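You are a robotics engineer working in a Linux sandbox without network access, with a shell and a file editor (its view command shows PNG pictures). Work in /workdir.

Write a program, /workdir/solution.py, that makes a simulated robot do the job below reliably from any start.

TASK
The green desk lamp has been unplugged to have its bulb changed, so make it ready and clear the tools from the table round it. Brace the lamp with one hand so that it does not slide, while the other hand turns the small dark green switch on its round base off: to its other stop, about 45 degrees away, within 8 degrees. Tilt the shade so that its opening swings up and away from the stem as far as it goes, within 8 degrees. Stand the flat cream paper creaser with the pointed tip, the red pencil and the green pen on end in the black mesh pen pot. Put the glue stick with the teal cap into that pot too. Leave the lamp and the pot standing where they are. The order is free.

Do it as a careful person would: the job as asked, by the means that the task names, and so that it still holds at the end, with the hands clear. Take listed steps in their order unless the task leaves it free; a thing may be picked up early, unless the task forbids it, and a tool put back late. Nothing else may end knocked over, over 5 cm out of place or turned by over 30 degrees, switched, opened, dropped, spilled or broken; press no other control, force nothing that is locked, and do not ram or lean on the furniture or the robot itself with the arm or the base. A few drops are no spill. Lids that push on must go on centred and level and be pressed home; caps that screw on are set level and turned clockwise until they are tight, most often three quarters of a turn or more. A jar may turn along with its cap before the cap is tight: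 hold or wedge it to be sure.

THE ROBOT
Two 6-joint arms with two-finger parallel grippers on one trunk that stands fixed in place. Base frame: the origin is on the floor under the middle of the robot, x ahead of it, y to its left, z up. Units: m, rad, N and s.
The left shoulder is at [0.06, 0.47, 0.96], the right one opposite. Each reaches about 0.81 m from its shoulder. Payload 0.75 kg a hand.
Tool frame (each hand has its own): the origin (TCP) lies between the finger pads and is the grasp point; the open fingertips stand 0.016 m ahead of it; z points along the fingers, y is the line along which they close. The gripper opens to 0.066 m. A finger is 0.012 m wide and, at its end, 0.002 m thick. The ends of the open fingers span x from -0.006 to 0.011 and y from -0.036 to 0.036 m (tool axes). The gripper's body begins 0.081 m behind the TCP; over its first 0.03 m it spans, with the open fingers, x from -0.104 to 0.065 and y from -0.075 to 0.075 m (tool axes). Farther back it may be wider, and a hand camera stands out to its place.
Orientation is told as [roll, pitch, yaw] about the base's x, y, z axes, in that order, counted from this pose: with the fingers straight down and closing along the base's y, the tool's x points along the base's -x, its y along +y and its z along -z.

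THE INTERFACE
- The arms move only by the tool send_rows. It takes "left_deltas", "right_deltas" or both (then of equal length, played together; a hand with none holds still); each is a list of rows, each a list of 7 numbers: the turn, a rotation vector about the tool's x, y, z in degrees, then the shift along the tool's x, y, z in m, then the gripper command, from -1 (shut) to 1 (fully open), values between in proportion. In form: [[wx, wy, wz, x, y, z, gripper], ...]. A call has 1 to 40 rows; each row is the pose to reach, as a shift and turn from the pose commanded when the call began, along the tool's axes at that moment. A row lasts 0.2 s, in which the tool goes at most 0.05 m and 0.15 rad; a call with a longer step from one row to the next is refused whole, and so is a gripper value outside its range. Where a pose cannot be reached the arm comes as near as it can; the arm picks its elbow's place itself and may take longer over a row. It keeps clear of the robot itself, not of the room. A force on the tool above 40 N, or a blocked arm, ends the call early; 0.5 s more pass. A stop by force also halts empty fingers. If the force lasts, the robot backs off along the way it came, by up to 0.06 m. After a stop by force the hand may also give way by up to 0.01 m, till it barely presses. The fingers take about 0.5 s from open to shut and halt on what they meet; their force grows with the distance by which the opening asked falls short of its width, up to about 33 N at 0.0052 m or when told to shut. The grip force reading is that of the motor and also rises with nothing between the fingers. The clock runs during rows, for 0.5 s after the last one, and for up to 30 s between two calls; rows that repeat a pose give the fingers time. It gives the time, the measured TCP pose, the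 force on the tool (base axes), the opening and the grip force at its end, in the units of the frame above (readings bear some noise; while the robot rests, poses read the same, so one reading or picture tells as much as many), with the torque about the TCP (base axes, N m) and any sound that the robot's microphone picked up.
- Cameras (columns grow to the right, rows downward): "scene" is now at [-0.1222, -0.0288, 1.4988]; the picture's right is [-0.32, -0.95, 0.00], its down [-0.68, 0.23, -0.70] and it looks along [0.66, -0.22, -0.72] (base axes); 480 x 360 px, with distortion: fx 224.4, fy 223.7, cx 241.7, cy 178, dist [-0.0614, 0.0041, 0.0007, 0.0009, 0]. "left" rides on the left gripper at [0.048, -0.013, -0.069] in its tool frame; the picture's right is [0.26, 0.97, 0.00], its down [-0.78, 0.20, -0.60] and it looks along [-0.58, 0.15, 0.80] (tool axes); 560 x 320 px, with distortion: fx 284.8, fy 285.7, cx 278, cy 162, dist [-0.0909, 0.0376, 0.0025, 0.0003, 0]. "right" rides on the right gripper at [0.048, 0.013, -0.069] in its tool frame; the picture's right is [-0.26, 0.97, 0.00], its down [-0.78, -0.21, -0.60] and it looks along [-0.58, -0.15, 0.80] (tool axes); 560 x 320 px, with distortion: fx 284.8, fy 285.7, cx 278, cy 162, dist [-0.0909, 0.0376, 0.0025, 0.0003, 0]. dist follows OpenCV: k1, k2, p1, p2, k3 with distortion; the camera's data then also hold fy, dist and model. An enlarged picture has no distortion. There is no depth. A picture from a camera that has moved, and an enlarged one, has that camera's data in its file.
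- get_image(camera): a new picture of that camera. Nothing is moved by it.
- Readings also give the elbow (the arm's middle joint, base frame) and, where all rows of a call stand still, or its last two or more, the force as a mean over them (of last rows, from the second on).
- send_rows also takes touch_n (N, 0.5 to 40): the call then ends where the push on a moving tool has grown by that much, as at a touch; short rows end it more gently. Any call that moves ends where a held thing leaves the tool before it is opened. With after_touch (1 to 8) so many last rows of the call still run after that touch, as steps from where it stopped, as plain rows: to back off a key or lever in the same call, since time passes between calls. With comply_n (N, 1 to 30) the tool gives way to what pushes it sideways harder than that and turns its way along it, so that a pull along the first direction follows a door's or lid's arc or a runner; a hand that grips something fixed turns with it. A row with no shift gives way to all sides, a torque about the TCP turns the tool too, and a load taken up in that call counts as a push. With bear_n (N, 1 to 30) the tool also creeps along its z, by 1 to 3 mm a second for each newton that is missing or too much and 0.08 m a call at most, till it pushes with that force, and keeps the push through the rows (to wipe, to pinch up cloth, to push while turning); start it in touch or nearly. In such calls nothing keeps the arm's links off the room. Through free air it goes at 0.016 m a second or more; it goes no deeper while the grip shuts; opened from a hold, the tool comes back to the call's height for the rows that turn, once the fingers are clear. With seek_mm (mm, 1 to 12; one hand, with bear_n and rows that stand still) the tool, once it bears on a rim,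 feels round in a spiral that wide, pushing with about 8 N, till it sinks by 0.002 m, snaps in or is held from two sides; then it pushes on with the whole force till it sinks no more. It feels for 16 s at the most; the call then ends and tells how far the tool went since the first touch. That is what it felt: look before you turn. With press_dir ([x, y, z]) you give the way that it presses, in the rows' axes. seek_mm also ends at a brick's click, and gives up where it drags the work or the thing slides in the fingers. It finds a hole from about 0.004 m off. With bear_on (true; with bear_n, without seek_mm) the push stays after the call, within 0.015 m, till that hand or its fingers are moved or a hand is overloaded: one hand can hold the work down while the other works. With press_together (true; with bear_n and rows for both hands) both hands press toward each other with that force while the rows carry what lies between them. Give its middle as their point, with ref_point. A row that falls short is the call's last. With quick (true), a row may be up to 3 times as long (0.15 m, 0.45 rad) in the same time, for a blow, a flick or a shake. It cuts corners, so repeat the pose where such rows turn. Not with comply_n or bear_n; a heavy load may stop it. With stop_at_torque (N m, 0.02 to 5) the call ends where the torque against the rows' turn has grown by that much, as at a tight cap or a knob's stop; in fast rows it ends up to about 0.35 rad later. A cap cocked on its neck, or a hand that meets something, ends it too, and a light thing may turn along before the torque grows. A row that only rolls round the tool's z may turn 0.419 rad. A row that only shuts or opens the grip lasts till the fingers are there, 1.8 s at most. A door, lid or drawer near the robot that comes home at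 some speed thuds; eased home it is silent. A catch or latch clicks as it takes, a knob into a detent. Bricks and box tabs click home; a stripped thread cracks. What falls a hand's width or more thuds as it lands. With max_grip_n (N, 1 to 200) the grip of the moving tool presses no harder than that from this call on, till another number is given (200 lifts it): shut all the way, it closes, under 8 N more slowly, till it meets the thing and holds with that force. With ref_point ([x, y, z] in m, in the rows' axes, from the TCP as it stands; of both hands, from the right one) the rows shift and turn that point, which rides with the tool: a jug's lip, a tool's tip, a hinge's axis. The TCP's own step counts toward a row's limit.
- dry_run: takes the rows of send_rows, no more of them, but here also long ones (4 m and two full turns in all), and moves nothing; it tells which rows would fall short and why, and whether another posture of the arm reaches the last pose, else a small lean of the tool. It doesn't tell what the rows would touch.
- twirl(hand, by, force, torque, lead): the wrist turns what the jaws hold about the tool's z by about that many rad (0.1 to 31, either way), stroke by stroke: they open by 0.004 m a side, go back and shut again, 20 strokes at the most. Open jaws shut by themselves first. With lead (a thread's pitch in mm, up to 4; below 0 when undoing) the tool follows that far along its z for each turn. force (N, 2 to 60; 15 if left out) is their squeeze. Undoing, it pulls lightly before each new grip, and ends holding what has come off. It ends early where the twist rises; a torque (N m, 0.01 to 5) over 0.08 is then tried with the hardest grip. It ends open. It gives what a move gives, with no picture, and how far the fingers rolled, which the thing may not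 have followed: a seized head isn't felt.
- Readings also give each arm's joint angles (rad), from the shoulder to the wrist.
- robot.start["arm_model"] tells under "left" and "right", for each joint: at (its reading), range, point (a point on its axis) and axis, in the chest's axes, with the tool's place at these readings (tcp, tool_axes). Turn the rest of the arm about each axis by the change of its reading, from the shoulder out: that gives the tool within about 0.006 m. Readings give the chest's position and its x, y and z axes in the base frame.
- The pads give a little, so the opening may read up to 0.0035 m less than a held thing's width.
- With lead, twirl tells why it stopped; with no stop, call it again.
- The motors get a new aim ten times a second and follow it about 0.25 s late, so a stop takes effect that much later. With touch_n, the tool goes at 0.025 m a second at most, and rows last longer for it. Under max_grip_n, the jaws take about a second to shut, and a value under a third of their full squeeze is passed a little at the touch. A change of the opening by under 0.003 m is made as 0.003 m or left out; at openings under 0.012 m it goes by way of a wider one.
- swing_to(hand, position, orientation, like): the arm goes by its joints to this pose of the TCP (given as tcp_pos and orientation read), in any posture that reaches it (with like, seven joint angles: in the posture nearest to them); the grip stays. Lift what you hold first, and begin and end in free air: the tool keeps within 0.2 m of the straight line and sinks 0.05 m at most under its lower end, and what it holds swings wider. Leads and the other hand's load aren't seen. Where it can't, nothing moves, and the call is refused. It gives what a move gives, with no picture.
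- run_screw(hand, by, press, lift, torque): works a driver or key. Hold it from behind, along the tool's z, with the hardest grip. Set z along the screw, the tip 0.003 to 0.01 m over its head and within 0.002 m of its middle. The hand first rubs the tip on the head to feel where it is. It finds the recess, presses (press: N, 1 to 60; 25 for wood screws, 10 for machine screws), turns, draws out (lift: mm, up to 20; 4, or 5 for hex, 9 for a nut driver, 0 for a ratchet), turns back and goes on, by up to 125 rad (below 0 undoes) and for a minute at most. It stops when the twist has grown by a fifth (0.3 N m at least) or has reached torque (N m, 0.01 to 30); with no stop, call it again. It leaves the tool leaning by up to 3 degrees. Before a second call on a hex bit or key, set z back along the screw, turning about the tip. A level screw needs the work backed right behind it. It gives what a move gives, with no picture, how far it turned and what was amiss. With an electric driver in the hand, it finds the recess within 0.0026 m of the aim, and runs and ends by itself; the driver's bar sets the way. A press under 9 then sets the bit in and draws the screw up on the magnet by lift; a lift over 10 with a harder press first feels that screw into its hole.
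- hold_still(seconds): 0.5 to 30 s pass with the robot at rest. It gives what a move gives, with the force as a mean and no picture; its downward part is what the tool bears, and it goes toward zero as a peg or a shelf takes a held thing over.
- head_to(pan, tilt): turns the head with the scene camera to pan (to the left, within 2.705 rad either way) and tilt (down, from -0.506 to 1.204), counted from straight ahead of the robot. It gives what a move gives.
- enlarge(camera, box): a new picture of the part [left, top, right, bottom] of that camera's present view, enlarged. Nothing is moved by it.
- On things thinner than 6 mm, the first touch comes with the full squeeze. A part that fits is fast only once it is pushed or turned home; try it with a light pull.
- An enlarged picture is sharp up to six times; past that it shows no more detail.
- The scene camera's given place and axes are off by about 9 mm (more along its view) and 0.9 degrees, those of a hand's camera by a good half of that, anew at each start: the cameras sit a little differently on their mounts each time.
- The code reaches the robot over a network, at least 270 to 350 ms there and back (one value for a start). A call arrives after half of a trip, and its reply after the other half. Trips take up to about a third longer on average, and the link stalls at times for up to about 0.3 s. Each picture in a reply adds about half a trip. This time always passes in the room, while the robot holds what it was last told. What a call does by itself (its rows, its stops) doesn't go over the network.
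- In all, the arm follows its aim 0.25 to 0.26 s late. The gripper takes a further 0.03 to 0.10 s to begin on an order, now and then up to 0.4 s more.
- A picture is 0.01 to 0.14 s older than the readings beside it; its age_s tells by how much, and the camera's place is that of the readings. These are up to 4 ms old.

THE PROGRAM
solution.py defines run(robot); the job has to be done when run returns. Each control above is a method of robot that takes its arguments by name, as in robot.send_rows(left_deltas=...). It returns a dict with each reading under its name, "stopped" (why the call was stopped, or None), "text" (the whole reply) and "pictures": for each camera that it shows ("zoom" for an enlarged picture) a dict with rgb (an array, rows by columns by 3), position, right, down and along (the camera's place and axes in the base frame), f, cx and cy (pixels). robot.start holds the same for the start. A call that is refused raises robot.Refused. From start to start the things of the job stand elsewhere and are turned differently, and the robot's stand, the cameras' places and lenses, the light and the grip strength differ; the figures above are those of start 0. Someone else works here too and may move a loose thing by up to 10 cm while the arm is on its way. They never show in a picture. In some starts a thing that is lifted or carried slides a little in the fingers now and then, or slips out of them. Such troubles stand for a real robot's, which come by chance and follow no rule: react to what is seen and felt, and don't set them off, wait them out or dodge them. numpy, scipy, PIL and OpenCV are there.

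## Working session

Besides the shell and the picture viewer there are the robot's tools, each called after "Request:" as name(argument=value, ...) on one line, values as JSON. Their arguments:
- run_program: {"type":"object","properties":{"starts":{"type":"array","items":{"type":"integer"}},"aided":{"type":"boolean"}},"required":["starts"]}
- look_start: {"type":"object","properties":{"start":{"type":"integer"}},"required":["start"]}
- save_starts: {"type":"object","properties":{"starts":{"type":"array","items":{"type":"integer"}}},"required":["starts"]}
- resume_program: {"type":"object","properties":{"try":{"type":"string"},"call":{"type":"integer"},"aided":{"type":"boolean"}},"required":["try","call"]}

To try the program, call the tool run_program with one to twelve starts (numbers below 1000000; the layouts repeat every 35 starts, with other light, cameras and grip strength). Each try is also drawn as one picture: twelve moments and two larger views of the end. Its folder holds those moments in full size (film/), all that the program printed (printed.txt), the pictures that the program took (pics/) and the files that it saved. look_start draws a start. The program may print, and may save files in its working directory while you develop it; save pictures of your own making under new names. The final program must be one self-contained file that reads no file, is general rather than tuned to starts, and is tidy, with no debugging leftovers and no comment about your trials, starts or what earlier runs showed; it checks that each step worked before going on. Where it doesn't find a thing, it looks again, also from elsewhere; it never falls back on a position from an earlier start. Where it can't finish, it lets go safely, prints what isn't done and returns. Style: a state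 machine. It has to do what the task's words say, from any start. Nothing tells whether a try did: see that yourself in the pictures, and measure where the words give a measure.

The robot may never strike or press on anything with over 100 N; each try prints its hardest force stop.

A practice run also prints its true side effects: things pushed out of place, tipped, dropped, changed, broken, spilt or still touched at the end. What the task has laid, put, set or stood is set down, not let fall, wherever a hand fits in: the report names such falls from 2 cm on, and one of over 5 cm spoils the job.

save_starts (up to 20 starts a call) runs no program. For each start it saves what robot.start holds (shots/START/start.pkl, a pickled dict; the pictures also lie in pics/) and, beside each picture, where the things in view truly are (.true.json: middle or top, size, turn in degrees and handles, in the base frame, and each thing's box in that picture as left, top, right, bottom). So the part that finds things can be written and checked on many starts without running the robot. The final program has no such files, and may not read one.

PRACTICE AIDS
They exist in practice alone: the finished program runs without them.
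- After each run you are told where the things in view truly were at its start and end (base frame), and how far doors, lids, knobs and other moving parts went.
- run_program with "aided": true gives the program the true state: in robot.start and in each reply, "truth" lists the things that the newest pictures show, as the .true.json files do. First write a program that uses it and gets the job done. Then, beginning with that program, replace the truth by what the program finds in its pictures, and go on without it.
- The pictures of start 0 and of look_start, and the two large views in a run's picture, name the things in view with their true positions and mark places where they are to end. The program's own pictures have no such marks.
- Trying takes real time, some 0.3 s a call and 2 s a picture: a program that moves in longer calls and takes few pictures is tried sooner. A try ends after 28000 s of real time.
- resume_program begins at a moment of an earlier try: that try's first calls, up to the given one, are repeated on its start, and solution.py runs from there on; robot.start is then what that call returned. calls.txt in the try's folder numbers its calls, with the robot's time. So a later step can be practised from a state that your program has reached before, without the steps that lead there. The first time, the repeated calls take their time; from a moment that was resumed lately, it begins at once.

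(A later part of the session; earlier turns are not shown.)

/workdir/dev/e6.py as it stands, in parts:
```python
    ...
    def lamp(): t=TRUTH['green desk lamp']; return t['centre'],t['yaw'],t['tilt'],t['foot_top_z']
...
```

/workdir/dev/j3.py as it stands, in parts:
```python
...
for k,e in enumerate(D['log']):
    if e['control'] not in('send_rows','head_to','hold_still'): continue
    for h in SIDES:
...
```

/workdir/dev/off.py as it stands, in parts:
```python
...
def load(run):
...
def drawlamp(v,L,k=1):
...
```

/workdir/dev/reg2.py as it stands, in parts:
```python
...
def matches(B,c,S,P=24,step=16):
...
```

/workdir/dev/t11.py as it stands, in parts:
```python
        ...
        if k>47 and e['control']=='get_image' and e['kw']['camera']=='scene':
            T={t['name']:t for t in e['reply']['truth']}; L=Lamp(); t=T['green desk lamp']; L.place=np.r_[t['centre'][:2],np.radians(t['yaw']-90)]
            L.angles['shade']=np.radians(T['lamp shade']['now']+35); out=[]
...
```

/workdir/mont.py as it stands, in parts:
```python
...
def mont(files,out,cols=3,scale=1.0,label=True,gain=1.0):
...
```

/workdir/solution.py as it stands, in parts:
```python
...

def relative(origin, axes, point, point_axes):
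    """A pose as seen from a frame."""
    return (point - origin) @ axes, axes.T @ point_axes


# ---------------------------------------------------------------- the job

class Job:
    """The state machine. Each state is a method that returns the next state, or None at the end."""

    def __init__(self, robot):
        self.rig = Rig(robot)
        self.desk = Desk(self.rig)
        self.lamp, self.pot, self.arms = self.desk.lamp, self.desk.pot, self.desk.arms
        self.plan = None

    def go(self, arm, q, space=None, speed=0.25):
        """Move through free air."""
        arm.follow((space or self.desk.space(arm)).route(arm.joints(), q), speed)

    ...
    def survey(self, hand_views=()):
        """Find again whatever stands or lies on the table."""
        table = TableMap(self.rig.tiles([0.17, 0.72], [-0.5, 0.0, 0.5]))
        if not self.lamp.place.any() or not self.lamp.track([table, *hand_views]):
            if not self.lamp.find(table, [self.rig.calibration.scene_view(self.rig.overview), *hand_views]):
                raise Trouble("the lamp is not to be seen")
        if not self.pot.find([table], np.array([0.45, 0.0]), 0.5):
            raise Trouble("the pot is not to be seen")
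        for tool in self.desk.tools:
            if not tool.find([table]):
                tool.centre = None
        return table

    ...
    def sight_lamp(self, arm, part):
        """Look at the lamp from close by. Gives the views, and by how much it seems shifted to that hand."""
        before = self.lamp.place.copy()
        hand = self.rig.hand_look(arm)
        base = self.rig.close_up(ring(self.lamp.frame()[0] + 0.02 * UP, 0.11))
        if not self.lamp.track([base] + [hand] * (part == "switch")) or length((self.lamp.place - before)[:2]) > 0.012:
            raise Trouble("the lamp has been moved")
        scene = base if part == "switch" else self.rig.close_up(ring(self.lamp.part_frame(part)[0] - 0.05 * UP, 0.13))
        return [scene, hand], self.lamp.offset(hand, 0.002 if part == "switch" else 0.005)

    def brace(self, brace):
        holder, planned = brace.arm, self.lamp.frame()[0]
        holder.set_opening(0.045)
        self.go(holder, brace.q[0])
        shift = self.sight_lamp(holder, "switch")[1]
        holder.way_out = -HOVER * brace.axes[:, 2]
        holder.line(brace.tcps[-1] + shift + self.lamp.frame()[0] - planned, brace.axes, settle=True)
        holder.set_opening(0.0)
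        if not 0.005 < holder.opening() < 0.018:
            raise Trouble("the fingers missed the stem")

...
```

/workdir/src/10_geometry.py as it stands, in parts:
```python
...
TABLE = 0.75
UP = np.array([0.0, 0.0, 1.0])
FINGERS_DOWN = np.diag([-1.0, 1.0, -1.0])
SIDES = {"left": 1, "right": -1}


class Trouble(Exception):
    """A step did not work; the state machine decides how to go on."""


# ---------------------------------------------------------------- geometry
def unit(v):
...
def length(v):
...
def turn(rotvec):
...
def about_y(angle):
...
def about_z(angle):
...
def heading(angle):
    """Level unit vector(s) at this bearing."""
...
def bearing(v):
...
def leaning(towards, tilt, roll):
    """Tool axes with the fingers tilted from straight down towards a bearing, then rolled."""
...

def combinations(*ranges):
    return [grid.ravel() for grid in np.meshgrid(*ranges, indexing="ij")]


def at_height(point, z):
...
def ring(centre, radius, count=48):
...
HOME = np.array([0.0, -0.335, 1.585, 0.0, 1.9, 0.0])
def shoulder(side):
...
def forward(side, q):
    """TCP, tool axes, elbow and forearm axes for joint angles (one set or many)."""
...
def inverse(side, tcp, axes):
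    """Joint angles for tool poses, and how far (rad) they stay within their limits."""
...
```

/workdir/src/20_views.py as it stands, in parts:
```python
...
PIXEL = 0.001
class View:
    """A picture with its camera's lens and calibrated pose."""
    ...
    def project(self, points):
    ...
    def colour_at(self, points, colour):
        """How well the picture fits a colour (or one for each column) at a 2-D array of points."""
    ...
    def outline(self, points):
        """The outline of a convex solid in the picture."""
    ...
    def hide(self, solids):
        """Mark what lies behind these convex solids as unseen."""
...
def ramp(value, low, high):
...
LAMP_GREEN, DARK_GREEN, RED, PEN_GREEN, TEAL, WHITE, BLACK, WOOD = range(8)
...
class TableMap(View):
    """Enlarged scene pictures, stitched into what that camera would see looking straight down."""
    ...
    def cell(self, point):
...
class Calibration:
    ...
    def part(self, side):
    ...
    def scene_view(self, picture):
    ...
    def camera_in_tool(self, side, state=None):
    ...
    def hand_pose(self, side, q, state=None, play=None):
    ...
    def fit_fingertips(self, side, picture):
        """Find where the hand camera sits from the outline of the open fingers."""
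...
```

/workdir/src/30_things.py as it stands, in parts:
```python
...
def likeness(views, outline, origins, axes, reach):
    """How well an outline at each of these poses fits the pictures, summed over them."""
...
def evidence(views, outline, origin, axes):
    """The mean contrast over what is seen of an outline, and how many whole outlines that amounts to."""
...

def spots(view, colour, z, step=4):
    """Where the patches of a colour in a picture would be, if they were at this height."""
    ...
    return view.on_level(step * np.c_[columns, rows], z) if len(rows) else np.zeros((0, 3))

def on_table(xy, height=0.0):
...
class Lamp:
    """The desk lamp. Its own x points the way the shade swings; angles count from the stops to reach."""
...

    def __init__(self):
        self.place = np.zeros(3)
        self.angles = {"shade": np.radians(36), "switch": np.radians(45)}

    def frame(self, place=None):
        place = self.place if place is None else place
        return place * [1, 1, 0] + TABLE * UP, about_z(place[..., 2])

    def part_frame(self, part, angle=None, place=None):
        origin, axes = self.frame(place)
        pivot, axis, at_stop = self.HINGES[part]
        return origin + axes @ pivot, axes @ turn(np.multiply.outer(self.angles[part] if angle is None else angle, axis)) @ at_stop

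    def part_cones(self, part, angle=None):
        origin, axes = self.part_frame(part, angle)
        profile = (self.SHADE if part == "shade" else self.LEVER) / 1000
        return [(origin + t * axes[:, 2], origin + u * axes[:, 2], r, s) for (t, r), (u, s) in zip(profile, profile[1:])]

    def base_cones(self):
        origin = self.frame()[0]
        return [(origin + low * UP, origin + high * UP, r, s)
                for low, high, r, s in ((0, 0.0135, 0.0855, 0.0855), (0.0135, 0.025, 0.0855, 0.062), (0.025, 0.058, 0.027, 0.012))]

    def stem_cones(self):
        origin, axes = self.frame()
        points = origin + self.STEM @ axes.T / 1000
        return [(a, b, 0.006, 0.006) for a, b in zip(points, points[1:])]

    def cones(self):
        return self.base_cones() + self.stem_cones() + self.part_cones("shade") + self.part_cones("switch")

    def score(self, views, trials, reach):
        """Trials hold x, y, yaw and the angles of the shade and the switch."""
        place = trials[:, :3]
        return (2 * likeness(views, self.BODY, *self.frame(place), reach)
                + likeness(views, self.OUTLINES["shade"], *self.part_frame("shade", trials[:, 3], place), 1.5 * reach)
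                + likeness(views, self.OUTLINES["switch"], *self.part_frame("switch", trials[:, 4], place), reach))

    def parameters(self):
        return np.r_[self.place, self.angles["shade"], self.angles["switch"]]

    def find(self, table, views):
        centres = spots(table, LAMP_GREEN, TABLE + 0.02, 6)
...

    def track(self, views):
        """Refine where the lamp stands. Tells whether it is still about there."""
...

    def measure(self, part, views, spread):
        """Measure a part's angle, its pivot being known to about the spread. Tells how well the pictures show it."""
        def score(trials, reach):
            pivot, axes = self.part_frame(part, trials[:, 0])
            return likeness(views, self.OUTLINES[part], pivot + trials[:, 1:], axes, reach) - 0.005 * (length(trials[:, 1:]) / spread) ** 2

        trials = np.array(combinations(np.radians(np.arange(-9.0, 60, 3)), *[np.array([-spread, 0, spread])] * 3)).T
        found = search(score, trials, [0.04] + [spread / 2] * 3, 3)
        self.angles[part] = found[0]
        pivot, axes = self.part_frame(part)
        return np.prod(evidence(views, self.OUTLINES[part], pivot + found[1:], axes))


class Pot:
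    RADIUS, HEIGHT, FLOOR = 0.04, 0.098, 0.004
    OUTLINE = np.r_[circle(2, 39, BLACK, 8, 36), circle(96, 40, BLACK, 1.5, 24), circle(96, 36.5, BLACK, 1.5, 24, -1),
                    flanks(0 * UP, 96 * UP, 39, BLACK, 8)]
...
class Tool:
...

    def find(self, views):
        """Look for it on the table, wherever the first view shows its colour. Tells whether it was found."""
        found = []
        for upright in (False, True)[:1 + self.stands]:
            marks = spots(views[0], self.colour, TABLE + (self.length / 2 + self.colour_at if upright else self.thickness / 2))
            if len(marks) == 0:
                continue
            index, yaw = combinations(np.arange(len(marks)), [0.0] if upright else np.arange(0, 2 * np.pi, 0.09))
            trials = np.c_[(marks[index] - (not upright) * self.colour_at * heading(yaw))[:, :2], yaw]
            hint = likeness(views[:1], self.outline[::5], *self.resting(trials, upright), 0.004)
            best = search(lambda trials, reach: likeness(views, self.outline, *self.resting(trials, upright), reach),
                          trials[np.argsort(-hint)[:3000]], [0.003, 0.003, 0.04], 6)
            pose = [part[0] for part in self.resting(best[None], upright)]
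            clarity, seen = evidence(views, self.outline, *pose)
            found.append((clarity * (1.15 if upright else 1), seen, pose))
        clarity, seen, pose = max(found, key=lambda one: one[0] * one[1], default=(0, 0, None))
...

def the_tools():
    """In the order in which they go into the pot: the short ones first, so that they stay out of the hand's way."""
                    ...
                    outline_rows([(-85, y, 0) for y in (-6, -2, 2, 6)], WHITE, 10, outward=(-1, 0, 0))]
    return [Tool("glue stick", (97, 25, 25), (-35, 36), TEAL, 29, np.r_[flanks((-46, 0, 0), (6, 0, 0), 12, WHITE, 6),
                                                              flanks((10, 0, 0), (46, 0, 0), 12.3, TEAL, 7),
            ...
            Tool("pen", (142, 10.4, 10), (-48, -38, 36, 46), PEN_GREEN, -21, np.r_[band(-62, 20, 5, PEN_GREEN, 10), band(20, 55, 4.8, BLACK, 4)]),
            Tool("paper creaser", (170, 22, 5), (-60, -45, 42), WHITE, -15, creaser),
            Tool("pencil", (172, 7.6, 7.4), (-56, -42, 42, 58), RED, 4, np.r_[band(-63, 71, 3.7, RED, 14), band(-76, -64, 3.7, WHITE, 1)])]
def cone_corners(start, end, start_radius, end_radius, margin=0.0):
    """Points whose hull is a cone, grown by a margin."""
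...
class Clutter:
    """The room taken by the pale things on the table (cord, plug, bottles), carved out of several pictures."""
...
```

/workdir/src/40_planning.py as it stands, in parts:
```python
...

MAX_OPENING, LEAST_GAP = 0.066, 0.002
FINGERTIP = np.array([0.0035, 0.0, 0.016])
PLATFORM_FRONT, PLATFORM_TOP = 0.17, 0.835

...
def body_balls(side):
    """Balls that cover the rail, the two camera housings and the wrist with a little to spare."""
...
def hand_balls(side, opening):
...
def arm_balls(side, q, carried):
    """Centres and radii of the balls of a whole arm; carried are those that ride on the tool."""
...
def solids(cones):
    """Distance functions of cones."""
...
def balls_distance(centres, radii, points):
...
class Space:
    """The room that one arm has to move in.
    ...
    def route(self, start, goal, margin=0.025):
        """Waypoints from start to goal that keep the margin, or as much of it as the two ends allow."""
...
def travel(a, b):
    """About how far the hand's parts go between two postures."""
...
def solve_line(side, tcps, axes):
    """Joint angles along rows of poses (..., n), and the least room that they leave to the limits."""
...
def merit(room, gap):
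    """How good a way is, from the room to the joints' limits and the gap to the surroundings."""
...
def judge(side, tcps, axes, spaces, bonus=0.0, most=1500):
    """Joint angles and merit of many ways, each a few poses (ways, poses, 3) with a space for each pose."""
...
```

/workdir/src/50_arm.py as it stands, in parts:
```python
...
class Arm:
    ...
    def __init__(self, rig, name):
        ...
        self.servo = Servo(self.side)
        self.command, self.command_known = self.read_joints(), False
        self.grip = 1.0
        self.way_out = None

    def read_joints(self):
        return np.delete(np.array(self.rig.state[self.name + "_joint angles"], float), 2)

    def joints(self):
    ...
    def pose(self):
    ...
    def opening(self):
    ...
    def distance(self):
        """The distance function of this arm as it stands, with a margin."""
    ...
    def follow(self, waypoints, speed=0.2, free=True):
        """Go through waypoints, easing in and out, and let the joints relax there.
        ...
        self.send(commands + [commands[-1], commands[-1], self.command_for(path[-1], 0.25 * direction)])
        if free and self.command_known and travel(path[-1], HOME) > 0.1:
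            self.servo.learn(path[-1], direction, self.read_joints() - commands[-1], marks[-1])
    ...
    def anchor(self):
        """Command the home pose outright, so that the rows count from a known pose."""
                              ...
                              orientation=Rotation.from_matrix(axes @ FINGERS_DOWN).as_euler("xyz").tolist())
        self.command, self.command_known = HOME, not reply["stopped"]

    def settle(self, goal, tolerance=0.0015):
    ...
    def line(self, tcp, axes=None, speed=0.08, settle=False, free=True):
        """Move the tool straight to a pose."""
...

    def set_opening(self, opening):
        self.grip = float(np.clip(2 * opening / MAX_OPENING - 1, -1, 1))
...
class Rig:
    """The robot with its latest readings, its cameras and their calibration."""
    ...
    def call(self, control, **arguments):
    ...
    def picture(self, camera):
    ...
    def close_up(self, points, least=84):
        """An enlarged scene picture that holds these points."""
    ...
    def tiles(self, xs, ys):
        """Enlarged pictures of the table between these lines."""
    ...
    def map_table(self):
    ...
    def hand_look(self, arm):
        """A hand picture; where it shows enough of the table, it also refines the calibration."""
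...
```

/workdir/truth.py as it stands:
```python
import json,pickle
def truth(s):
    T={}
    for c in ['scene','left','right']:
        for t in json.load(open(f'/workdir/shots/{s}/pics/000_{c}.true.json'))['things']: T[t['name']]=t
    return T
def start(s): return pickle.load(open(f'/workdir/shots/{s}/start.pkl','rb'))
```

```bash
cd /workdir/dev; cat > t12.py <<'E'
from off import *
ims=[]
for r,pl in (('010_start0',[0.5258,-0.0337,-3.1078]),('010_start3',[0.5056,-0.0444,-1.6021]),('010_start11',[0.4532,-0.0188,1.4727])):
    D,cal=load(r); print(r, cal.state[:6]*1000)
    for k,e in enumerate(D['log']):
        if k>43 and e['control']=='enlarge':
            T={t['name']:t for t in e['reply']['truth']}
            v=cal.scene_view(e['reply']['pictures']['zoom']); L=Lamp(); L.place=np.array(pl)
            u=v.project(L.part_frame('shade')[0])
            if not(0<u[1]<v.size[1]) or 'lamp shade' not in T: continue
            ev=L.measure('shade',[v],0.005); print(k,T['lamp shade']['now']+35,np.degrees(L.angles['shade']).round(1),ev.round(2)); ims.append(drawlamp(v,L))
mont(ims,'/workdir/v/a.png',3,.7)
E
rm -f ../v/a.png; python3 t12.py
```

```text
010_start0 [ -3.537 -10.421  18.944   2.854   4.784  -1.136]
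46 35.2 36.1 0.56
010_start3 [  6.125   0.408   3.905   5.229 -11.406   0.011]
47 35.3 36.0 0.6
67 6.100000000000001 4.8 0.6
75 6.300000000000001 4.9 0.6
010_start11 [ -9.228   5.411 -13.013  -3.02  -13.827   0.433]
46 35.2 34.6 0.59
67 0.10000000000000142 -0.9 0.47
75 0.29999999999999716 -0.8 0.47
```

View /workdir/v/a.png

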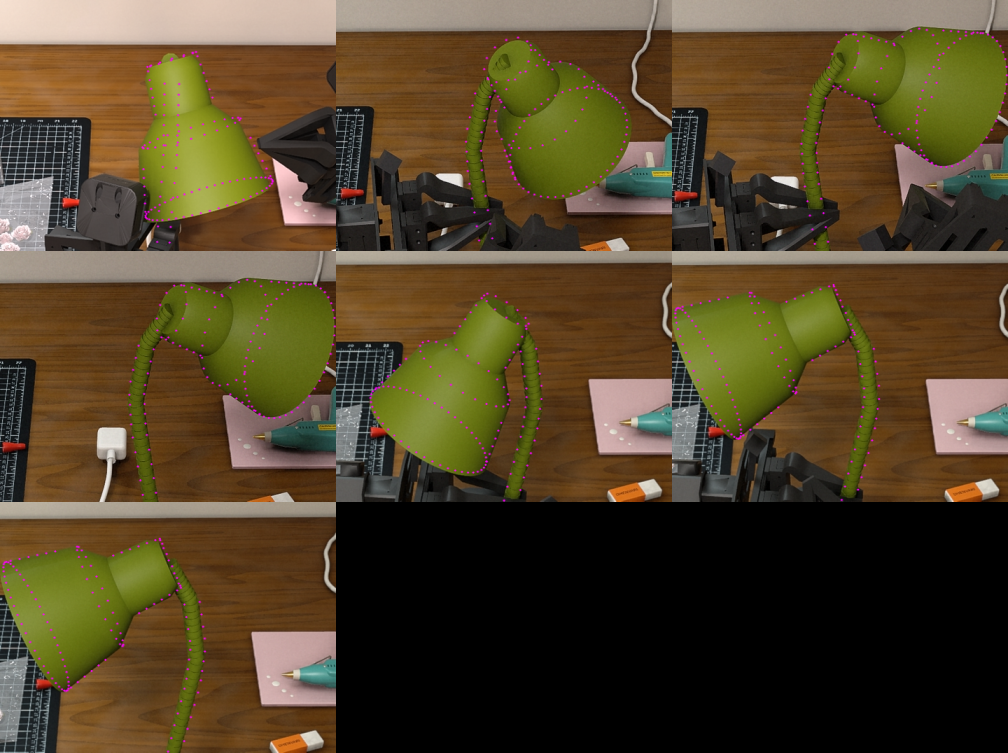

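```bash
cd /workdir && python3 - <<'E'
p='src/30_things.py'; s=open(p).read()

# lamp: find from any first view
s=s.replace('''    def __init__(self):
        self.place = np.zeros(3)
        self.angles =''','''    def __init__(self):
        self.place, self.found = np.zeros(3), False
        self.angles =''')
a=s.index('    def find(self, table, views):'); b=s.index('    def track(self, views):')
s=s[:a]+'''    def find(self, views):
        """Look for its base wherever the first view shows its colour. Tells whether it was found."""
        centres = spots(views[0], LAMP_GREEN, TABLE + 0.02, 6)
        if len(centres) == 0:
            return False
        centre = search(lambda xy, reach: likeness(views[:1], self.BODY[:80], on_table(xy), np.eye(3), 2 * reach), centres[:, :2], [0.004] * 2, 1)
        yaw, shade = combinations(np.arange(-np.pi, np.pi, 0.04), self.angles["shade"] + np.array([-0.1, 0, 0.1]))
        trials = np.c_[np.tile(centre, (len(yaw), 1)), yaw, shade, np.full(len(yaw), self.angles["switch"])]
        place = search(partial(self.score, views), trials, [0.002, 0.002, 0.07, 0.07, 1e-4], 6)[:3]
        if evidence(views[:1], self.BODY[:80], *self.frame(place))[0] < 0.3:
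            return False
        self.place, self.found = place, True
        return True

'''+s[b:]
a=s.index('    def measure(self, part'); b=s.index('class Pot:')
s=s[:a]+'''    def measure(self, part, views, spread):
        """Measure a part's angle, its pivot being known to about the spread. Tells whether the pictures show it."""
        def poses(trials):
            pivot, axes = self.part_frame(part, trials[:, 0])
            return pivot + trials[:, 1:], axes

        trials = np.array(combinations(np.radians(np.arange(-9.0, 60, 3)), *[np.array([-spread, 0, spread])] * 3)).T
        best = sight(views, self.OUTLINES[part], poses, trials, [0.04] + [spread / 2] * 3,
                     lambda trials: 0.005 * (length(trials[:, 1:]) / spread) ** 2)
        if best.clarity * best.seen < 0.3:
            return False
        self.angles[part] = best.values[0]
        return True


'''+s[b:]
s=s.replace('''def spots(view''','''def sight(views, outline, poses, trials, spread, cost=lambda trials: 0, count=4):
    """The pose of a family that fits the pictures best, with the evidence for it."""
    def score(values, reach):
        return likeness(views, outline, *poses(values), reach) - cost(values)

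    if len(trials) > 3000:
        trials = trials[np.argsort(cost(trials) - likeness(views, outline[::3], *poses(trials), 0.004))[:3000]]
    values = search(score, trials, spread, count)
    centre, axes = (part[0] for part in poses(values[None]))
    clarity, seen = evidence(views, outline, centre, axes)
    return SimpleNamespace(values=values, centre=centre, axes=axes, clarity=clarity, seen=seen)


def scatter(spreads, count):
    """Trials strewn round zero, with zero itself first."""
    return np.random.default_rng(0).normal(size=(count, len(spreads))) * spreads * (np.arange(count) > 0)[:, None]


def spots(view''')
a=s.index('    def __init__(self):\n        self.centre = np.zeros(3)'); b=s.index('def the_tools')
s=s[:a]+'''    def __init__(self):
        self.centre, self.found = np.zeros(3), False

    def cones(self):
        return [(self.centre, self.centre + self.HEIGHT * UP, self.RADIUS, self.RADIUS)]

    def wall_distance(self, points):
        offset = points - self.centre
        return np.hypot(length(offset[..., :2]) - self.RADIUS + 0.002, np.maximum(offset[..., 2] - self.HEIGHT + 0.002, 0)) - 0.002

    def find(self, views):
        """Look for the pot near where it was, or else all over the table. Tells whether it was found."""
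        around, extent = (self.centre[:2], [0.13, 0.13]) if self.found else (np.array([0.48, 0.0]), [0.3, 0.5])
        trials = around + np.array(combinations(*[np.arange(-half, half, 0.004) for half in extent])).T
        best = sight(views, self.OUTLINE, lambda xy: (on_table(xy), about_z(0 * xy[:, 0])), trials, [0.002] * 2,
                     lambda xy: 0.03 * self.found * ramp(length(xy - around), 0.005, 0.02))
        if best.clarity < 0.12 or best.seen < 0.4:
            return False
        self.centre, self.found = best.centre, True
        return True


class Tool:
    """A thing for the pot: a rod along its own x, with its width along y. Its place is "table", "hand", "pot" or None."""

    def __init__(self, name, size, holds, colour, colour_at, outline, stands=False):
        """Sizes in mm. It can be gripped at the holds along it; its main colour is centred on colour_at."""
        self.name, self.colour, self.colour_at, self.outline, self.stands = name, colour, colour_at / 1000, outline, stands
        (self.length, self.width, self.thickness), self.holds = np.array(size) / 1000, np.array(holds) / 1000
        self.place, self.centre, self.axes = None, np.zeros(3), np.eye(3)

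    def put(self, place, centre, axes):
        self.place, self.centre, self.axes = place, centre, axes

    def ends(self):
        return self.centre + np.outer([-0.5, 0.5], self.length * self.axes[:, 0])

    def upright(self):
        return self.axes[2, 0] > 0.7

    def cones(self):
        return [(*self.ends(), self.width / 2, self.width / 2)]

    def balls(self, centre, axes):
        count, reach = int(self.length / (0.007 + self.width / 3)), self.length / 2 - self.width / 2
        return np.c_[centre + np.outer(np.linspace(-reach, reach, count), axes[:, 0]), np.full(count, self.width / 2)]

    def resting(self, trials, upright):
        """Poses on the table for rows of x, y and yaw."""
        if upright:
            return on_table(trials, self.length / 2), about_z(trials[:, 2]) @ about_y(-np.pi / 2)
        return on_table(trials, self.thickness / 2), about_z(trials[:, 2])

    def sight_on_table(self, views):
        """The likeliest pose on the table, wherever the first view shows its colour."""
        found = [SimpleNamespace(clarity=0, seen=0)]
        for upright in (False, True)[:1 + self.stands]:
            marks = spots(views[0], self.colour, TABLE + (self.length / 2 + self.colour_at if upright else self.thickness / 2))
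            marks = marks[np.all((marks[:, :2] > TableMap.LOW) & (marks[:, :2] < TableMap.HIGH), 1)]
            if len(marks):
                index, yaw = combinations(np.arange(0, len(marks), 1 + len(marks) // 1500), [0.0] if upright else np.arange(0, 2 * np.pi, 0.09))
                trials = np.c_[(marks[index] - (not upright) * self.colour_at * heading(yaw))[:, :2], yaw]
                found.append(sight(views, self.outline, partial(self.resting, upright=upright), trials, [0.003, 0.003, 0.04], count=6))
                found[-1].clarity *= 1.15 if upright else 1
        return max(found, key=lambda one: one.clarity * one.seen)

    def sight_nearby(self, views):
        """The likeliest pose on the table close to the present one."""
        upright, spreads = self.upright(), np.array([0.006, 0.006, 0.05])
        start = np.r_[self.centre[:2], bearing(self.axes[:, 1]) - np.pi / 2]
        return sight(views, self.outline, lambda steps: self.resting(start + steps * [1, 1, not upright], upright),
                     scatter(spreads, 1500), spreads / 3, lambda steps: 0.005 * length(steps / spreads) ** 2)

    def sight_in_grip(self, views, tcp, axes, grip):
        """The likeliest pose in the fingers, where it may have slid or swivelled from its last pose in the grip."""
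        spreads = np.array([0.01, 0.003, 0.006, 0.2, 0.03])
        across = np.cross(grip[1][:, 0], [0, 1, 0])

        def poses(steps):
            swivel = turn(steps[:, 3:] @ [[0, 1, 0], across])
            return tcp + (PADS + steps[:, :3] + swivel @ (grip[0] - PADS)) @ axes.T, axes @ swivel @ grip[1]

        trials = np.r_[scatter(spreads / 3, 2000), scatter(1.5 * spreads, 8000)]
        return sight(views, self.outline, poses, trials, [0.002, 0.001, 0.002, 0.03, 0.01],
                     lambda steps: 0.02 * np.log1p((steps / spreads) ** 2).sum(1))

    def sight_in_pot(self, views, pot):
        """The likeliest pose in the pot, either end up: by where its foot stands and where it passes the rim's level."""
        room, rng = Pot.RADIUS - 0.002 - self.thickness / 2, np.random.default_rng(0)

        def poses(trials, way):
            along = unit(np.c_[trials[:, 2:4] - trials[:, :2], np.full(len(trials), Pot.HEIGHT - Pot.FLOOR)])
            across = unit(np.cross(along, heading(trials[:, 4])))
            foot = pot.centre + np.c_[trials[:, :2], np.full(len(trials), Pot.FLOOR)]
            return foot + along * self.length / 2, np.stack([way * along, across, way * np.cross(along, across)], -1)

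        def cost(trials):
            return 20 * np.maximum(length(trials[:, :4].reshape(-1, 2, 2)) - room, 0).sum(1)

        places = room * rng.uniform(size=(6000, 2, 1)) ** 0.3 * heading(rng.uniform(0, 2 * np.pi, (6000, 2)))[..., :2]
        trials = np.c_[places.reshape(-1, 4), rng.uniform(0, np.pi, len(places))]
        found = [sight(views, self.outline, partial(poses, way=way), trials, [0.004, 0.004, 0.002, 0.002, 0.4], cost, 3) for way in (1, -1)]
        return max(found, key=lambda one: one.clarity * one.seen)


'''+s[b:]
open(p,'w').write(s)

p='src/40_planning.py'; s=open(p).read()
s=s.replace('''MAX_OPENING, LEAST_GAP = 0.066, 0.002
FINGERTIP = np.array([0.0035, 0.0, 0.016])
''','''LEAST_GAP = 0.002
''')
open(p,'w').write(s)
p='src/10_geometry.py'; s=open(p).read()
s=s.replace('''SIDES = {"left": 1, "right": -1}
''','''SIDES = {"left": 1, "right": -1}
MAX_OPENING, EMPTY = 0.066, 0.002
# In tool axes: the middle of the fingers' ends, their two corners, and where the pads hold a thing.
FINGERTIP = np.array([0.0035, 0.0, 0.016])
FINGERTIP_CORNERS = FINGERTIP + np.outer([-0.005, 0.005], [1, 0, 0])
PADS = np.array([0.0035, 0.0, 0.011])
''')
s=s.replace('''def combinations(''','''def relative(origin, axes, point, point_axes):
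    """A pose as seen from a frame."""
    return np.einsum("...i,...ij->...j", point - origin, axes), np.swapaxes(axes, -1, -2) @ point_axes


def combinations(''')
open(p,'w').write(s)

p='src/50_arm.py'; s=open(p).read()
s=s.replace('''        self.command, self.command_known = self.read_joints(), False
        self.grip = 1.0
        self.way_out = None
''','''        self.command, self.grip = self.read_joints(), 1.0
        self.way_out = []
''')
s=s.replace('if free and self.command_known and travel','if free and travel')
s=s.replace('''                self.command, self.command_known = self.read_joints(), False
''','''                self.command = self.read_joints()
''')
s=s.replace('''        self.command, self.command_known = HOME, not reply["stopped"]
''','''        self.command = self.read_joints() if reply["stopped"] else HOME
''')
s=s.replace('''    def set_opening(self, opening):''','''    def press_along(self, postures, speed=0.03):
        """Go through postures against a resistance, adding to each aim what the arm lags by, within bounds."""
        aim, lag = self.joints(), 0
        for q in postures:
            self.follow([aim, q + lag], speed, free=False)
            aim = q + lag
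            lag = (aim - self.joints()) * min(1, 0.022 / travel(aim, self.joints()))

    def holds(self):
        return self.grip == -1 and self.opening() > EMPTY

    def back_off(self):
        """Take the noted way out from among the things."""
        while self.way_out:
            self.line(self.pose()[0] + self.way_out.pop(0), free=False)

    def set_opening(self, opening):''')
open(p,'w').write(s)
E
cat > src/60_plans.py <<'E'


# ---------------------------------------------------------------- planning the steps

ATTITUDES = np.r_[leaning(0.0, 0.0, np.radians(np.arange(0, 360, 15))),
                  leaning(*np.radians(combinations(np.arange(0, 360, 15), np.arange(15, 106, 15), np.arange(0, 360, 22.5))))]
# The shut fingers' ends, finely, for working out where they touch a thing.
PUSHER = np.array([(3.5 - 0.08 * depth + way * (3 - 0.09 * depth), 0, 16 - depth, 1.6 + 0.38 * depth)
                   for depth in np.arange(1.5, 28, 2.5) for way in (-1, 1)]) / 1000
# Where along the part to push, how far the aim may be off, how far to go past the stop,
# and pairs of an offset along the hinge and how far the fingers reach past the aim.
PUSHES = {"switch": (0.029, 0.0035, np.radians(7), [(0, 0.002), (0, 0.011)]),
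          "shade": (0.085, 0.007, np.radians(4), [(offset, 0.002) for offset in (-0.03, -0.015, 0, 0.015, 0.03)])}
# How far back the hand waits, and by how much the fingers are wider than a thing when they come and when they go.
HOVER, COMING, GOING = 0.055, 0.026, 0.014


class Plan(SimpleNamespace):
    """A way for one arm: at least the arm, joint angles q of its main poses, and its merit."""


def best_plans(arm, q, merits, count=1, **more):
    """The best few ways that differ from each other."""
    order, plans = np.argsort(-merits)[:np.isfinite(merits).sum()], []
    while len(order) and len(plans) < count:
        k = order[0]
        plans.append(Plan(arm=arm, q=q[k], merit=merits[k], **{name: values[k] for name, values in more.items()}))
        order = order[travel(q[order, -1], q[k, -1]) > 0.06]
    return plans


def best_of(plans, failure):
    if not plans:
        raise Trouble(failure)
    return max(plans, key=lambda plan: plan.merit)


def hand_for(grip, centre, tool_axes):
    """The hand's pose that has a tool at this pose, raised if the fingertips would be in the table."""
    axes = tool_axes @ np.swapaxes(grip[1], -1, -2)
    tcp = centre - np.einsum("...ij,...j->...i", axes, grip[0])
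    lowest = tcp[..., 2] + (axes[..., 2, :] @ FINGERTIP_CORNERS.T).min(-1)
    return tcp + np.multiply.outer(np.maximum(TABLE - lowest, 0), UP), axes


class Desk:
    """What is known of the things on the table, and the plans that follow from it."""

    def __init__(self, rig):
        self.rig, self.arms = rig, list(rig.arms.values())
        self.lamp, self.pot, self.tools = Lamp(), Pot(), the_tools()
        self.table, self.clutter = None, None

    def other(self, arm):
        return self.arms[1 - self.arms.index(arm)]

    def tool_cones(self, place, but=None):
        return [cone for tool in self.tools if tool.place == place and tool is not but for cone in tool.cones()]

    def space(self, arm, opening=None, tool=None, grip=None, lamp=None, targets=(), touching=False):
        """The room for an arm. A tool is left out of it, and is carried if its pose in the grip is given.

        If touching, the fingertips and that tool may touch the table; they may always touch the targets.
        """
        hand = hand_balls(arm.side, arm.opening() if opening is None else opening)
        carried = hand if grip is None else np.r_[hand, tool.balls(*grip)]
        obstacles = solids((self.lamp.cones() if lamp is None else lamp) + self.tool_cones("table", tool))
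        obstacles += [self.pot.wall_distance, platform_distance, self.other(arm).distance()] + [table_distance] * (not touching)
        doubts = solids(self.tool_cones("pot", tool))
        doubts += [self.clutter.distance if self.clutter else lambda points: points[..., 2] - TABLE - Clutter.HEIGHT]
        working = np.r_[hand[:, 2] > -0.015, np.ones(len(carried) - len(hand), bool)]
        return Space(arm.side, carried, obstacles, solids(targets) + [table_distance] * touching, doubts, working)

    def plan_look(self, arm, target, distance, direction):
        """A posture from which the hand's camera sees a point, about along a direction."""
        position, lens_axes = self.rig.calibration.camera_in_tool(arm.side)
        rays = ATTITUDES @ lens_axes @ unit([0.0, -0.2, 1])
        tcps = target - distance * rays - ATTITUDES @ position
        strain = travel(inverse(arm.side, tcps, ATTITUDES)[0], HOME)
        q, merits = judge(arm.side, tcps[:, None], ATTITUDES[:, None], [self.space(arm)], 5 * rays @ unit(direction) - strain, 400)
        return best_of(best_plans(arm, q, merits), "there is no place to look from")

    def hidden(self, arm, q, points):
        """The share of these points that the arm in each posture hides from the scene camera."""
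        centres, radii = arm_balls(arm.side, q, body_balls(arm.side))
        offsets = centres - self.rig.table.position
        along = offsets @ unit(points - self.rig.table.position).T
        return (length(offsets)[..., None] ** 2 - along ** 2 < radii[:, None] ** 2).any(1).mean(1)

    # The lamp

    def brace_plans(self, arm, part):
        """Ways to take the stem between the fingers, out of the part's way: low for the switch, high for the shade."""
        origin, lamp_axes = self.lamp.frame()
        heights, towards, tilt, roll = combinations(np.arange(0.08, 0.24, 0.025), np.radians(np.arange(0, 360, 12)),
                                                    np.radians([50, 60, 70, 80, 90]), [0, np.pi])
        stem = np.stack([np.interp(1000 * heights, Lamp.STEM[:, 2], column) for column in Lamp.STEM.T], -1) / 1000
        axes = leaning(towards, tilt, roll)
        tcps = origin + stem @ lamp_axes.T - axes @ [0.0035, 0, 0.002]
        tcps = np.stack([tcps - back * axes[..., 2] for back in (HOVER, HOVER / 2, 0)], 1)
        swept = [cone for angle in np.linspace(0, self.lamp.angles[part], 3, endpoint=False) for cone in self.lamp.part_cones(part, angle)]
        space = self.space(arm, 0.045, lamp=self.lamp.cones() + swept)
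        q, merits = judge(arm.side, tcps, axes[:, None], [space] * 3, {"switch": -6, "shade": 8}[part] * heights)
        return best_plans(arm, q, merits, 40, tcps=tcps, axes=axes)

    def touch_points(self, part, angle, axes, offsets, overlaps):
        """TCPs at which shut fingers, coming from behind, just touch a part at an angle; and the way they push."""
        pivot, part_axes = self.lamp.part_frame(part, angle)
        hinge = self.lamp.frame()[1] @ Lamp.HINGES[part][1]
        way = unit(np.cross(part_axes[:, 2], hinge))
        aims = pivot + PUSHES[part][0] * part_axes[:, 2] + offsets @ [hinge, np.cross(hinge, way)]
        tcps = aims - axes @ FINGERTIP + overlaps[:, None] * axes[..., 2] - 0.08 * way
        tips, surfaces = PUSHER[:, :3] @ np.swapaxes(axes, 1, 2), solids(self.lamp.part_cones(part, angle))
        for _ in range(12):
            gap = np.min([surface(tcps[:, None] + tips) - PUSHER[:, 3] for surface in surfaces], (0, 2))
            tcps = tcps + gap[:, None] * way
        return tcps, way

    def push_path(self, part, axes, offsets, overlaps, count):
        """TCPs from a hover to just behind a part, and on with it to its stop."""
        angles = np.linspace(self.lamp.angles[part], -PUSHES[part][2], count)
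        touches, ways = zip(*[self.touch_points(part, angle, axes, offsets, overlaps) for angle in angles])
        behind = touches[0] - 2 * PUSHES[part][1] * ways[0]
        return np.stack([behind - HOVER * axes[..., 2], behind, *touches], 1), angles

    def push_plans(self, arm, part):
        """Ways to push a part to its stop that meet it squarely and forgive a small error of aim."""
        reach, error, _, aims = PUSHES[part]
        pivot, part_axes = self.lamp.part_frame(part)
        attitudes = ATTITUDES[inverse(arm.side, pivot + reach * part_axes[:, 2], ATTITUDES)[1] > -0.15]
        attitude, aim = combinations(np.arange(len(attitudes)), np.arange(len(aims)))
        axes, offsets, overlaps = attitudes[attitude], np.array(aims)[aim] * [1, 0], np.array(aims)[aim, 1]
        tcps, angles = self.push_path(part, axes, offsets, overlaps, 3)
        rest = self.lamp.base_cones() + self.lamp.stem_cones() + self.lamp.part_cones("shade" if part == "switch" else "switch")
        spaces = [self.space(arm, 0.0, lamp=rest, targets=self.lamp.part_cones(part, angle)) for angle in np.r_[angles[[0, 0]], angles]]
        q, merits = judge(arm.side, tcps, axes[:, None], spaces, most=4000)
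        alive = np.flatnonzero(np.isfinite(merits))
        slopes = []
        for k, angle in enumerate(angles):
            for miss in error * np.array([(1, 0), (-1, 0), (0, 1), (0, -1)]):
                moved, way = self.touch_points(part, angle, axes[alive], offsets[alive] + miss, overlaps[alive])
                slopes.append(np.abs((moved - tcps[alive, k + 2]) @ way) / error)
        merits[alive] -= np.where(np.max(slopes, 0) < 2, 1.5 * np.max(slopes, 0) + 2.5 * np.mean(slopes, 0), np.inf)
        return best_plans(arm, q, merits, 25, axes=axes, offsets=offsets, overlaps=overlaps)

    def plan_braced_push(self, part):
        """A way for one arm to hold the lamp and one for the other to push the part."""
        pairs = []
        for arm in self.arms:
            holder = self.other(arm)
            pushes = self.push_plans(arm, part)
            for brace in self.brace_plans(holder, part) if pushes else []:
                centres, radii = arm_balls(holder.side, brace.q[-1:], hand_balls(holder.side, 0.012))
                for push in pushes:
                    balls = arm_balls(arm.side, push.q, hand_balls(arm.side, 0.0))
                    gap = (balls_distance(centres[0], radii, balls[0]) - balls[1]).min() - 0.012
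                    if gap > LEAST_GAP:
                        pairs.append(Plan(brace=brace, push=push, merit=0.6 * brace.merit + push.merit + merit(1.0, gap)))
        return best_of(pairs, f"the hands can't get at the {part} together")

    # The tools

    def grips(self, tool):
        """Poses in the hand that a tool can be taken with as it stands or lies, and a bonus for each."""
        centre, axes = (part[0] for part in tool.resting(np.zeros((1, 3)), tool.upright()))
        if tool.upright():
            towards, tilt, roll = combinations(np.radians(np.arange(0, 360, 15)), np.radians([0, 15, 30]), [0, np.pi])
            hand_axes = leaning(towards, tilt, roll)
            tcps = centre + tool.holds.max() * UP - hand_axes @ [0.0035, 0, 0.008]
        else:
            hold, tilt, roll = combinations(tool.holds, np.radians([-45, -30, -15, 0, 15, 30, 45]), [0, np.pi])
            hand_axes = leaning(0 * tilt, tilt, roll)
            tcps = centre + np.outer(hold, [1, 0, 0]) - hand_axes @ PADS
            tcps[:, 2] = TABLE + max(0.0, tool.thickness / 2 - 0.007) - (hand_axes[:, 2] @ FINGERTIP_CORNERS.T).min(1)
        return relative(tcps, hand_axes, centre, axes), -0.5 * np.abs(tilt)

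    def table_ways(self, arm, tool, grip, centre, tool_axes, bonus):
        """Ways from a hover down to a tool on the table and up with it, for many grips or for many poses."""
        tcps, axes = hand_for(grip, centre, tool_axes)
        tcps = np.stack([tcps - HOVER * axes[..., 2], tcps - HOVER / 2 * axes[..., 2], tcps, tcps + 0.03 * UP, tcps + 0.06 * UP], 1)
        spaces = [self.space(arm, tool.width + COMING, tool, touching=True)] * 3 + [self.space(arm, tool.width, tool)] * 2
        return judge(arm.side, tcps, axes[:, None], spaces, bonus)

    def insert_plans(self, arm, tool, grip, finely=False, drop=0.005, near=None):
        """The best way to lower a held tool into the pot, the end that is farther from the fingers first."""
        down = grip[1][:, 0] * np.sign((grip[0] - PADS) @ grip[1][:, 0])
        foot = grip[0] + tool.length / 2 * down
        places = np.r_[ring(0, 0.018, 12), ring(0, 0.009, 6), [np.zeros(3)]] if finely else np.r_[ring(0, 0.018, 4), [np.zeros(3)]]
        leans = np.r_[[np.eye(3)], turn(ring(0, 0.16, 6))] if finely else np.eye(3)[None]
        place, lean, spin = combinations(np.arange(len(places)), np.arange(len(leans)), np.radians(np.arange(0, 360, 15)))
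        axes = leans[lean] @ about_z(spin) @ Rotation.align_vectors(-UP, down)[0].as_matrix()
        feet, upward = self.pot.centre + places[place] + (Pot.FLOOR + drop) * UP, leans[lean][..., 2]
        tcps = (feet - axes @ foot)[:, None] + np.array([Pot.HEIGHT + 0.022, 0.08, 0.04, 0])[:, None] * upward[:, None]
        tcps = np.concatenate([tcps, tcps[:, -1:], tcps[:, -1:] + 0.04 * unit(UP - axes[:, None, :, 2])], 1)
        hovers = inverse(arm.side, tcps[:, 0], axes)[0]
        bonus = -1.5 * self.hidden(arm, hovers, np.concatenate([ring(self.pot.centre + z * UP, Pot.RADIUS, 4) for z in (0, 0.08, 0.16)]))
        if tool.stands:
            bonus += 30 * length(places[place]) - 0.5 * (lean > 0)
        else:
            bonus += 2 * (upward * axes[..., 2])[:, :2].sum(1)
        if near is not None:
            bonus -= 6 * travel(hovers, near)
        spaces = [self.space(arm, tool.width, tool, grip, touching=True)] * 4 + [self.space(arm, tool.width + GOING, tool)] * 2
        q, merits = judge(arm.side, tcps, axes[:, None], spaces, bonus, 1200)
        return best_plans(arm, q, merits - 30 * drop, tcps=tcps, axes=axes, feet=feet, upward=upward)

    def gentlest_insert(self, arm, tool, grip, **options):
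        """Ways into the pot that set the tool on its floor, or else as near to it as the fingers can get."""
        for drop in (0.005, 0.017, 0.035)[:1 + 2 * tool.stands]:
            plans = self.insert_plans(arm, tool, grip, drop=drop, **options)
            if plans:
                break
        return plans

    def free_poses(self, tool):
        """Poses for a tool on bare wood, away from the edge and from the other things, with a bonus for each."""
        trials = np.array(combinations(np.arange(0.24, 0.66, 0.025), np.arange(-0.4, 0.42, 0.025), np.radians(np.arange(0, 360, 20)))).T
        centres, axes = tool.resting(trials, tool.upright())
        points = centres[:, None] + np.linspace(-0.5, 0.5, 7)[:, None] * tool.length * axes[:, None, :, 0]
        own = View(self.table.picture, self.table.position, self.table.axes).hide([cone_corners(*cone, 0.008) for cone in tool.cones()])
        bare = cv2.morphologyEx((self.table.wood | (own.clear == 0)).astype(np.uint8), cv2.MORPH_CLOSE, np.ones((7, 7), np.uint8))
        cells = self.table.cell(points)
        room = PIXEL * cv2.distanceTransform(bare, cv2.DIST_L2, 3)[cells[..., 0], cells[..., 1]]
        others = solids(self.lamp.cones() + self.pot.cones() + self.tool_cones("table", tool))
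        room = np.min([room] + [distance(points) for distance in others], (0, 2)) - tool.width / 2
        return centres[room > 0.015], axes[room > 0.015], 25 * np.minimum(room[room > 0.015], 0.05) - 1.25

    def plan_put_down(self, arm, tool, grip, takers=()):
        """A way to lay a held tool down: nearby, or where one of the takers (arm, grip, merit) can go on with it."""
        centres, axes, bonus = self.free_poses(tool)
        if takers:
            bonus = bonus + np.max([self.table_ways(taker, tool, its_grip, centres, axes, bonus)[1] + worth - bonus
                                    for taker, its_grip, worth in takers], 0)
        else:
            bonus = bonus - 5 * length(centres - arm.pose()[0])
        q, merits = self.table_ways(arm, tool, grip, centres, axes, bonus)
        return best_plans(arm, q, merits, centre=centres, tool_axes=axes)

    def plan_grasp(self, tool):
        """A grasp from which the tool can go into the pot; its takers are those who do that if this arm can't."""
        (grip_centres, grip_axes), bonus = self.grips(tool)
        grips = list(zip(grip_centres, grip_axes))
        direct, grasps, takers = [], [], []
        for arm in self.arms:
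            known = {}
            worth = np.full(len(grips), -np.inf)
            for k, grip in enumerate(grips if length(self.pot.centre - shoulder(arm.side)) < 0.85 else []):
                key = tuple(np.round(np.r_[500 * grip[0], 20 * grip[1][:, 0]]).astype(int))
                if key not in known:
                    known[key] = max([plan.merit for plan in self.gentlest_insert(arm, tool, grip)], default=-np.inf)
                worth[k] = known[key]
            q, merits = self.table_ways(arm, tool, (grip_centres, grip_axes), tool.centre, tool.axes, bonus)
            direct += best_plans(arm, q, merits + worth, grip=grips, takers=[()] * len(grips))
            grasps += best_plans(arm, q, merits, 3, grip=grips)
            takers += [(arm, grips[k], worth[k] + bonus[k]) for k in np.argsort(-worth - bonus)[:3] if np.isfinite(worth[k])]
        if takers and max([plan.merit for plan in direct], default=0) < 3:
            for grasp in grasps:
                direct += [Plan(**dict(vars(grasp), takers=takers, merit=min(grasp.merit, 3) + put.merit - 7.5))
                           for put in self.plan_put_down(grasp.arm, tool, grasp.grip, takers)]
        return best_of(direct, f"there is no way to get the {tool.name} into the pot")
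E
cat > src/70_job.py <<'E'


# ---------------------------------------------------------------- the job

class Job:
    """The state machine. Each state is a method that returns the next state, or None at the end."""

    ATTEMPTS, CLOSE_ENOUGH = 7, np.radians(4.5)

    def __init__(self, robot):
        self.rig = Rig(robot)
        self.desk = Desk(self.rig)
        self.lamp, self.pot, self.arms = self.desk.lamp, self.desk.pot, self.desk.arms
        self.tools = {tool.name: tool for tool in self.desk.tools}
        # The glue stick goes first: it stands near the lamp and is easily knocked over.
        self.attempts = dict.fromkeys(["glue stick", "switch", "shade", "pen", "paper creaser", "pencil"], 0)
        self.task, self.plan, self.grasp, self.setbacks = None, None, None, 0

    def run(self):
        state = self.calibrate
        while state:
            try:
                state = state()
            except Trouble as trouble:
                print(f"Setback in {state.__name__}: {trouble}.")
                self.setbacks += 1
                state = self.recover if self.setbacks < 6 else self.give_up if self.setbacks == 6 else self.report

    @property
    def tool(self):
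        return self.tools.get(self.task)

    def done(self, task):
        return self.tools[task].place == "pot" if task in self.tools else self.lamp.angles[task] < self.CLOSE_ENOUGH

    # Moves and looks that several states use

    def go(self, arm, q, space=None, speed=0.25):
        """Move through free air."""
        arm.follow((space or self.desk.space(arm)).route(arm.joints(), q), speed)

    def carry(self, q):
        arm = self.grasp.arm
        self.go(arm, q, self.desk.space(arm, None, self.tool, self.grasp.grip), 0.18)

    def withdraw(self, arm):
        """Let go, and take the hand away from what it worked on and out of the scene camera's view."""
        if arm.holds():
            arm.set_opening(arm.opening() + GOING)
        arm.back_off()
        if travel(arm.joints(), HOME) > 0.05:
            self.go(arm, HOME)

    def look(self, arm, target, distance, direction):
        if arm.opening() < MAX_OPENING - 0.01:
            arm.set_opening(MAX_OPENING)
        self.go(arm, self.desk.plan_look(arm, np.array(target), distance, direction).q[0])
        if not self.rig.calibration.matches[arm.side]:
            self.rig.calibration.fit_fingertips(arm.side, self.rig.picture(arm.name))
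        return self.rig.hand_look(arm)

    def look_round(self, find):
        """Look with the hands' cameras from one place after another, till find(views) succeeds."""
        for arm in self.arms:
            places = ((0.4, 0.35, 0.2), (0.4, 0.08, 0.0), (0.62, 0.15, 0.3))
            found = any(find([self.look(arm, (x, y * arm.side, TABLE), 0.36 if self.lamp.found else 0.58, (ahead, -0.4 * arm.side, -1))])
                        for x, y, ahead in places)
            self.withdraw(arm)
            if found:
                return True
        return False

    def pot_close_up(self):
        return self.rig.close_up([ring(self.pot.centre, 0.14), ring(self.pot.centre + 0.2 * UP, 0.08)])

    def shade_close_up(self):
        return self.rig.close_up(ring(self.lamp.part_frame("shade")[0] - 0.05 * UP, 0.15))

    def base_close_up(self):
        return self.rig.close_up(ring(self.lamp.frame()[0] + 0.02 * UP, 0.11))

    def locate(self, tool, table_views, pot_views):
        """Decide from the pictures whether a tool is on the table or in the pot. Tells whether it was seen."""
        outside = tool.sight_on_table(table_views)
        plain = outside.clarity > 0.4 and outside.seen > 0.5 and length((outside.centre - self.pot.centre)[:2]) > Pot.RADIUS
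        if plain and tool.place == "table" and outside.clarity > 0.6:
            inside = None
        else:
            inside = tool.sight_in_pot(pot_views, self.pot)
        if plain and (inside is None or outside.clarity > max(inside.clarity, 0.6 * (tool.place == "pot"))):
            tool.put("table", outside.centre, outside.axes)
        elif inside.clarity > (0.1 if tool.place == "pot" else 0.3):
            tool.put("pot", inside.centre, inside.axes)
        else:
            tool.place = "pot" if tool.place == "pot" else None
            return False
        return True

    def survey(self, hand_views=()):
        """Find the lamp, the pot and the tools again; both hands are out of the way."""
        table = self.desk.table = TableMap(self.rig.tiles([0.17, 0.72], [-0.5, 0.0, 0.5]))
        views = [table, *hand_views]
        if not (self.lamp.found and self.lamp.track(views)):
            views_of_lamp = views + [self.rig.calibration.scene_view(self.rig.overview)]
            if not self.lamp.find(views_of_lamp) and not self.look_round(lambda more: self.lamp.find(more + views_of_lamp)):
                raise Trouble("the lamp is not to be seen")
        if not self.pot.find(views):
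            self.pot.found = False
            if not self.pot.find(views) and not self.look_round(lambda more: self.pot.find(more + views)):
                raise Trouble("the pot is not to be seen")
        self.lamp.measure("shade", [self.shade_close_up()], 0.005)
        pot_views = [self.pot_close_up(), *hand_views]
        for tool in self.desk.tools:
            self.locate(tool, [table], pot_views)

    def sight_lamp(self, arm, part):
        """Look at the lamp from close by. Gives the views, and by how much it seems shifted to that hand."""
        before = self.lamp.place.copy()
        hand = self.rig.hand_look(arm)
        base = self.base_close_up()
        if not self.lamp.track([base] + [hand] * (part == "switch")) or length((self.lamp.place - before)[:2]) > 0.012:
            raise Trouble("the lamp has been moved")
        return [base, hand], self.lamp.offset(hand, 0.002 if part == "switch" else 0.005)

    def sight_grip(self, more_points=np.zeros((0, 3))):
        """See how the tool lies in the fingers now. Gives the views."""
        arm, tool = self.grasp.arm, self.tool
        if not arm.holds():
            raise Trouble(f"the {tool.name} is no longer in the fingers")
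        hand = self.rig.hand_look(arm)
        tcp, axes = arm.pose()
        views = [self.rig.close_up(np.r_[ring(tcp + axes @ self.grasp.grip[0], 0.13), more_points]), hand]
        found = tool.sight_in_grip(views, tcp, axes, self.grasp.grip)
        if found.clarity > 0.25 and found.seen > 0.25:
            self.grasp.grip = relative(tcp, axes, found.centre, found.axes)
        return views

    # States: getting ready and choosing

    def calibrate(self):
        for arm in self.arms:
            arm.follow([arm.joints(), HOME], free=False)
            arm.anchor()
        self.rig.map_table()
        self.survey()
        looks, base = [], self.lamp.frame()[0]
        for arm in self.arms:
            for target, direction in (((0.36, 0.32 * arm.side, TABLE), (0.15, 0, -1)),
                                      (base + (0, 0.07 * arm.side, 0), (-0.1, -0.8 * arm.side, -1)),
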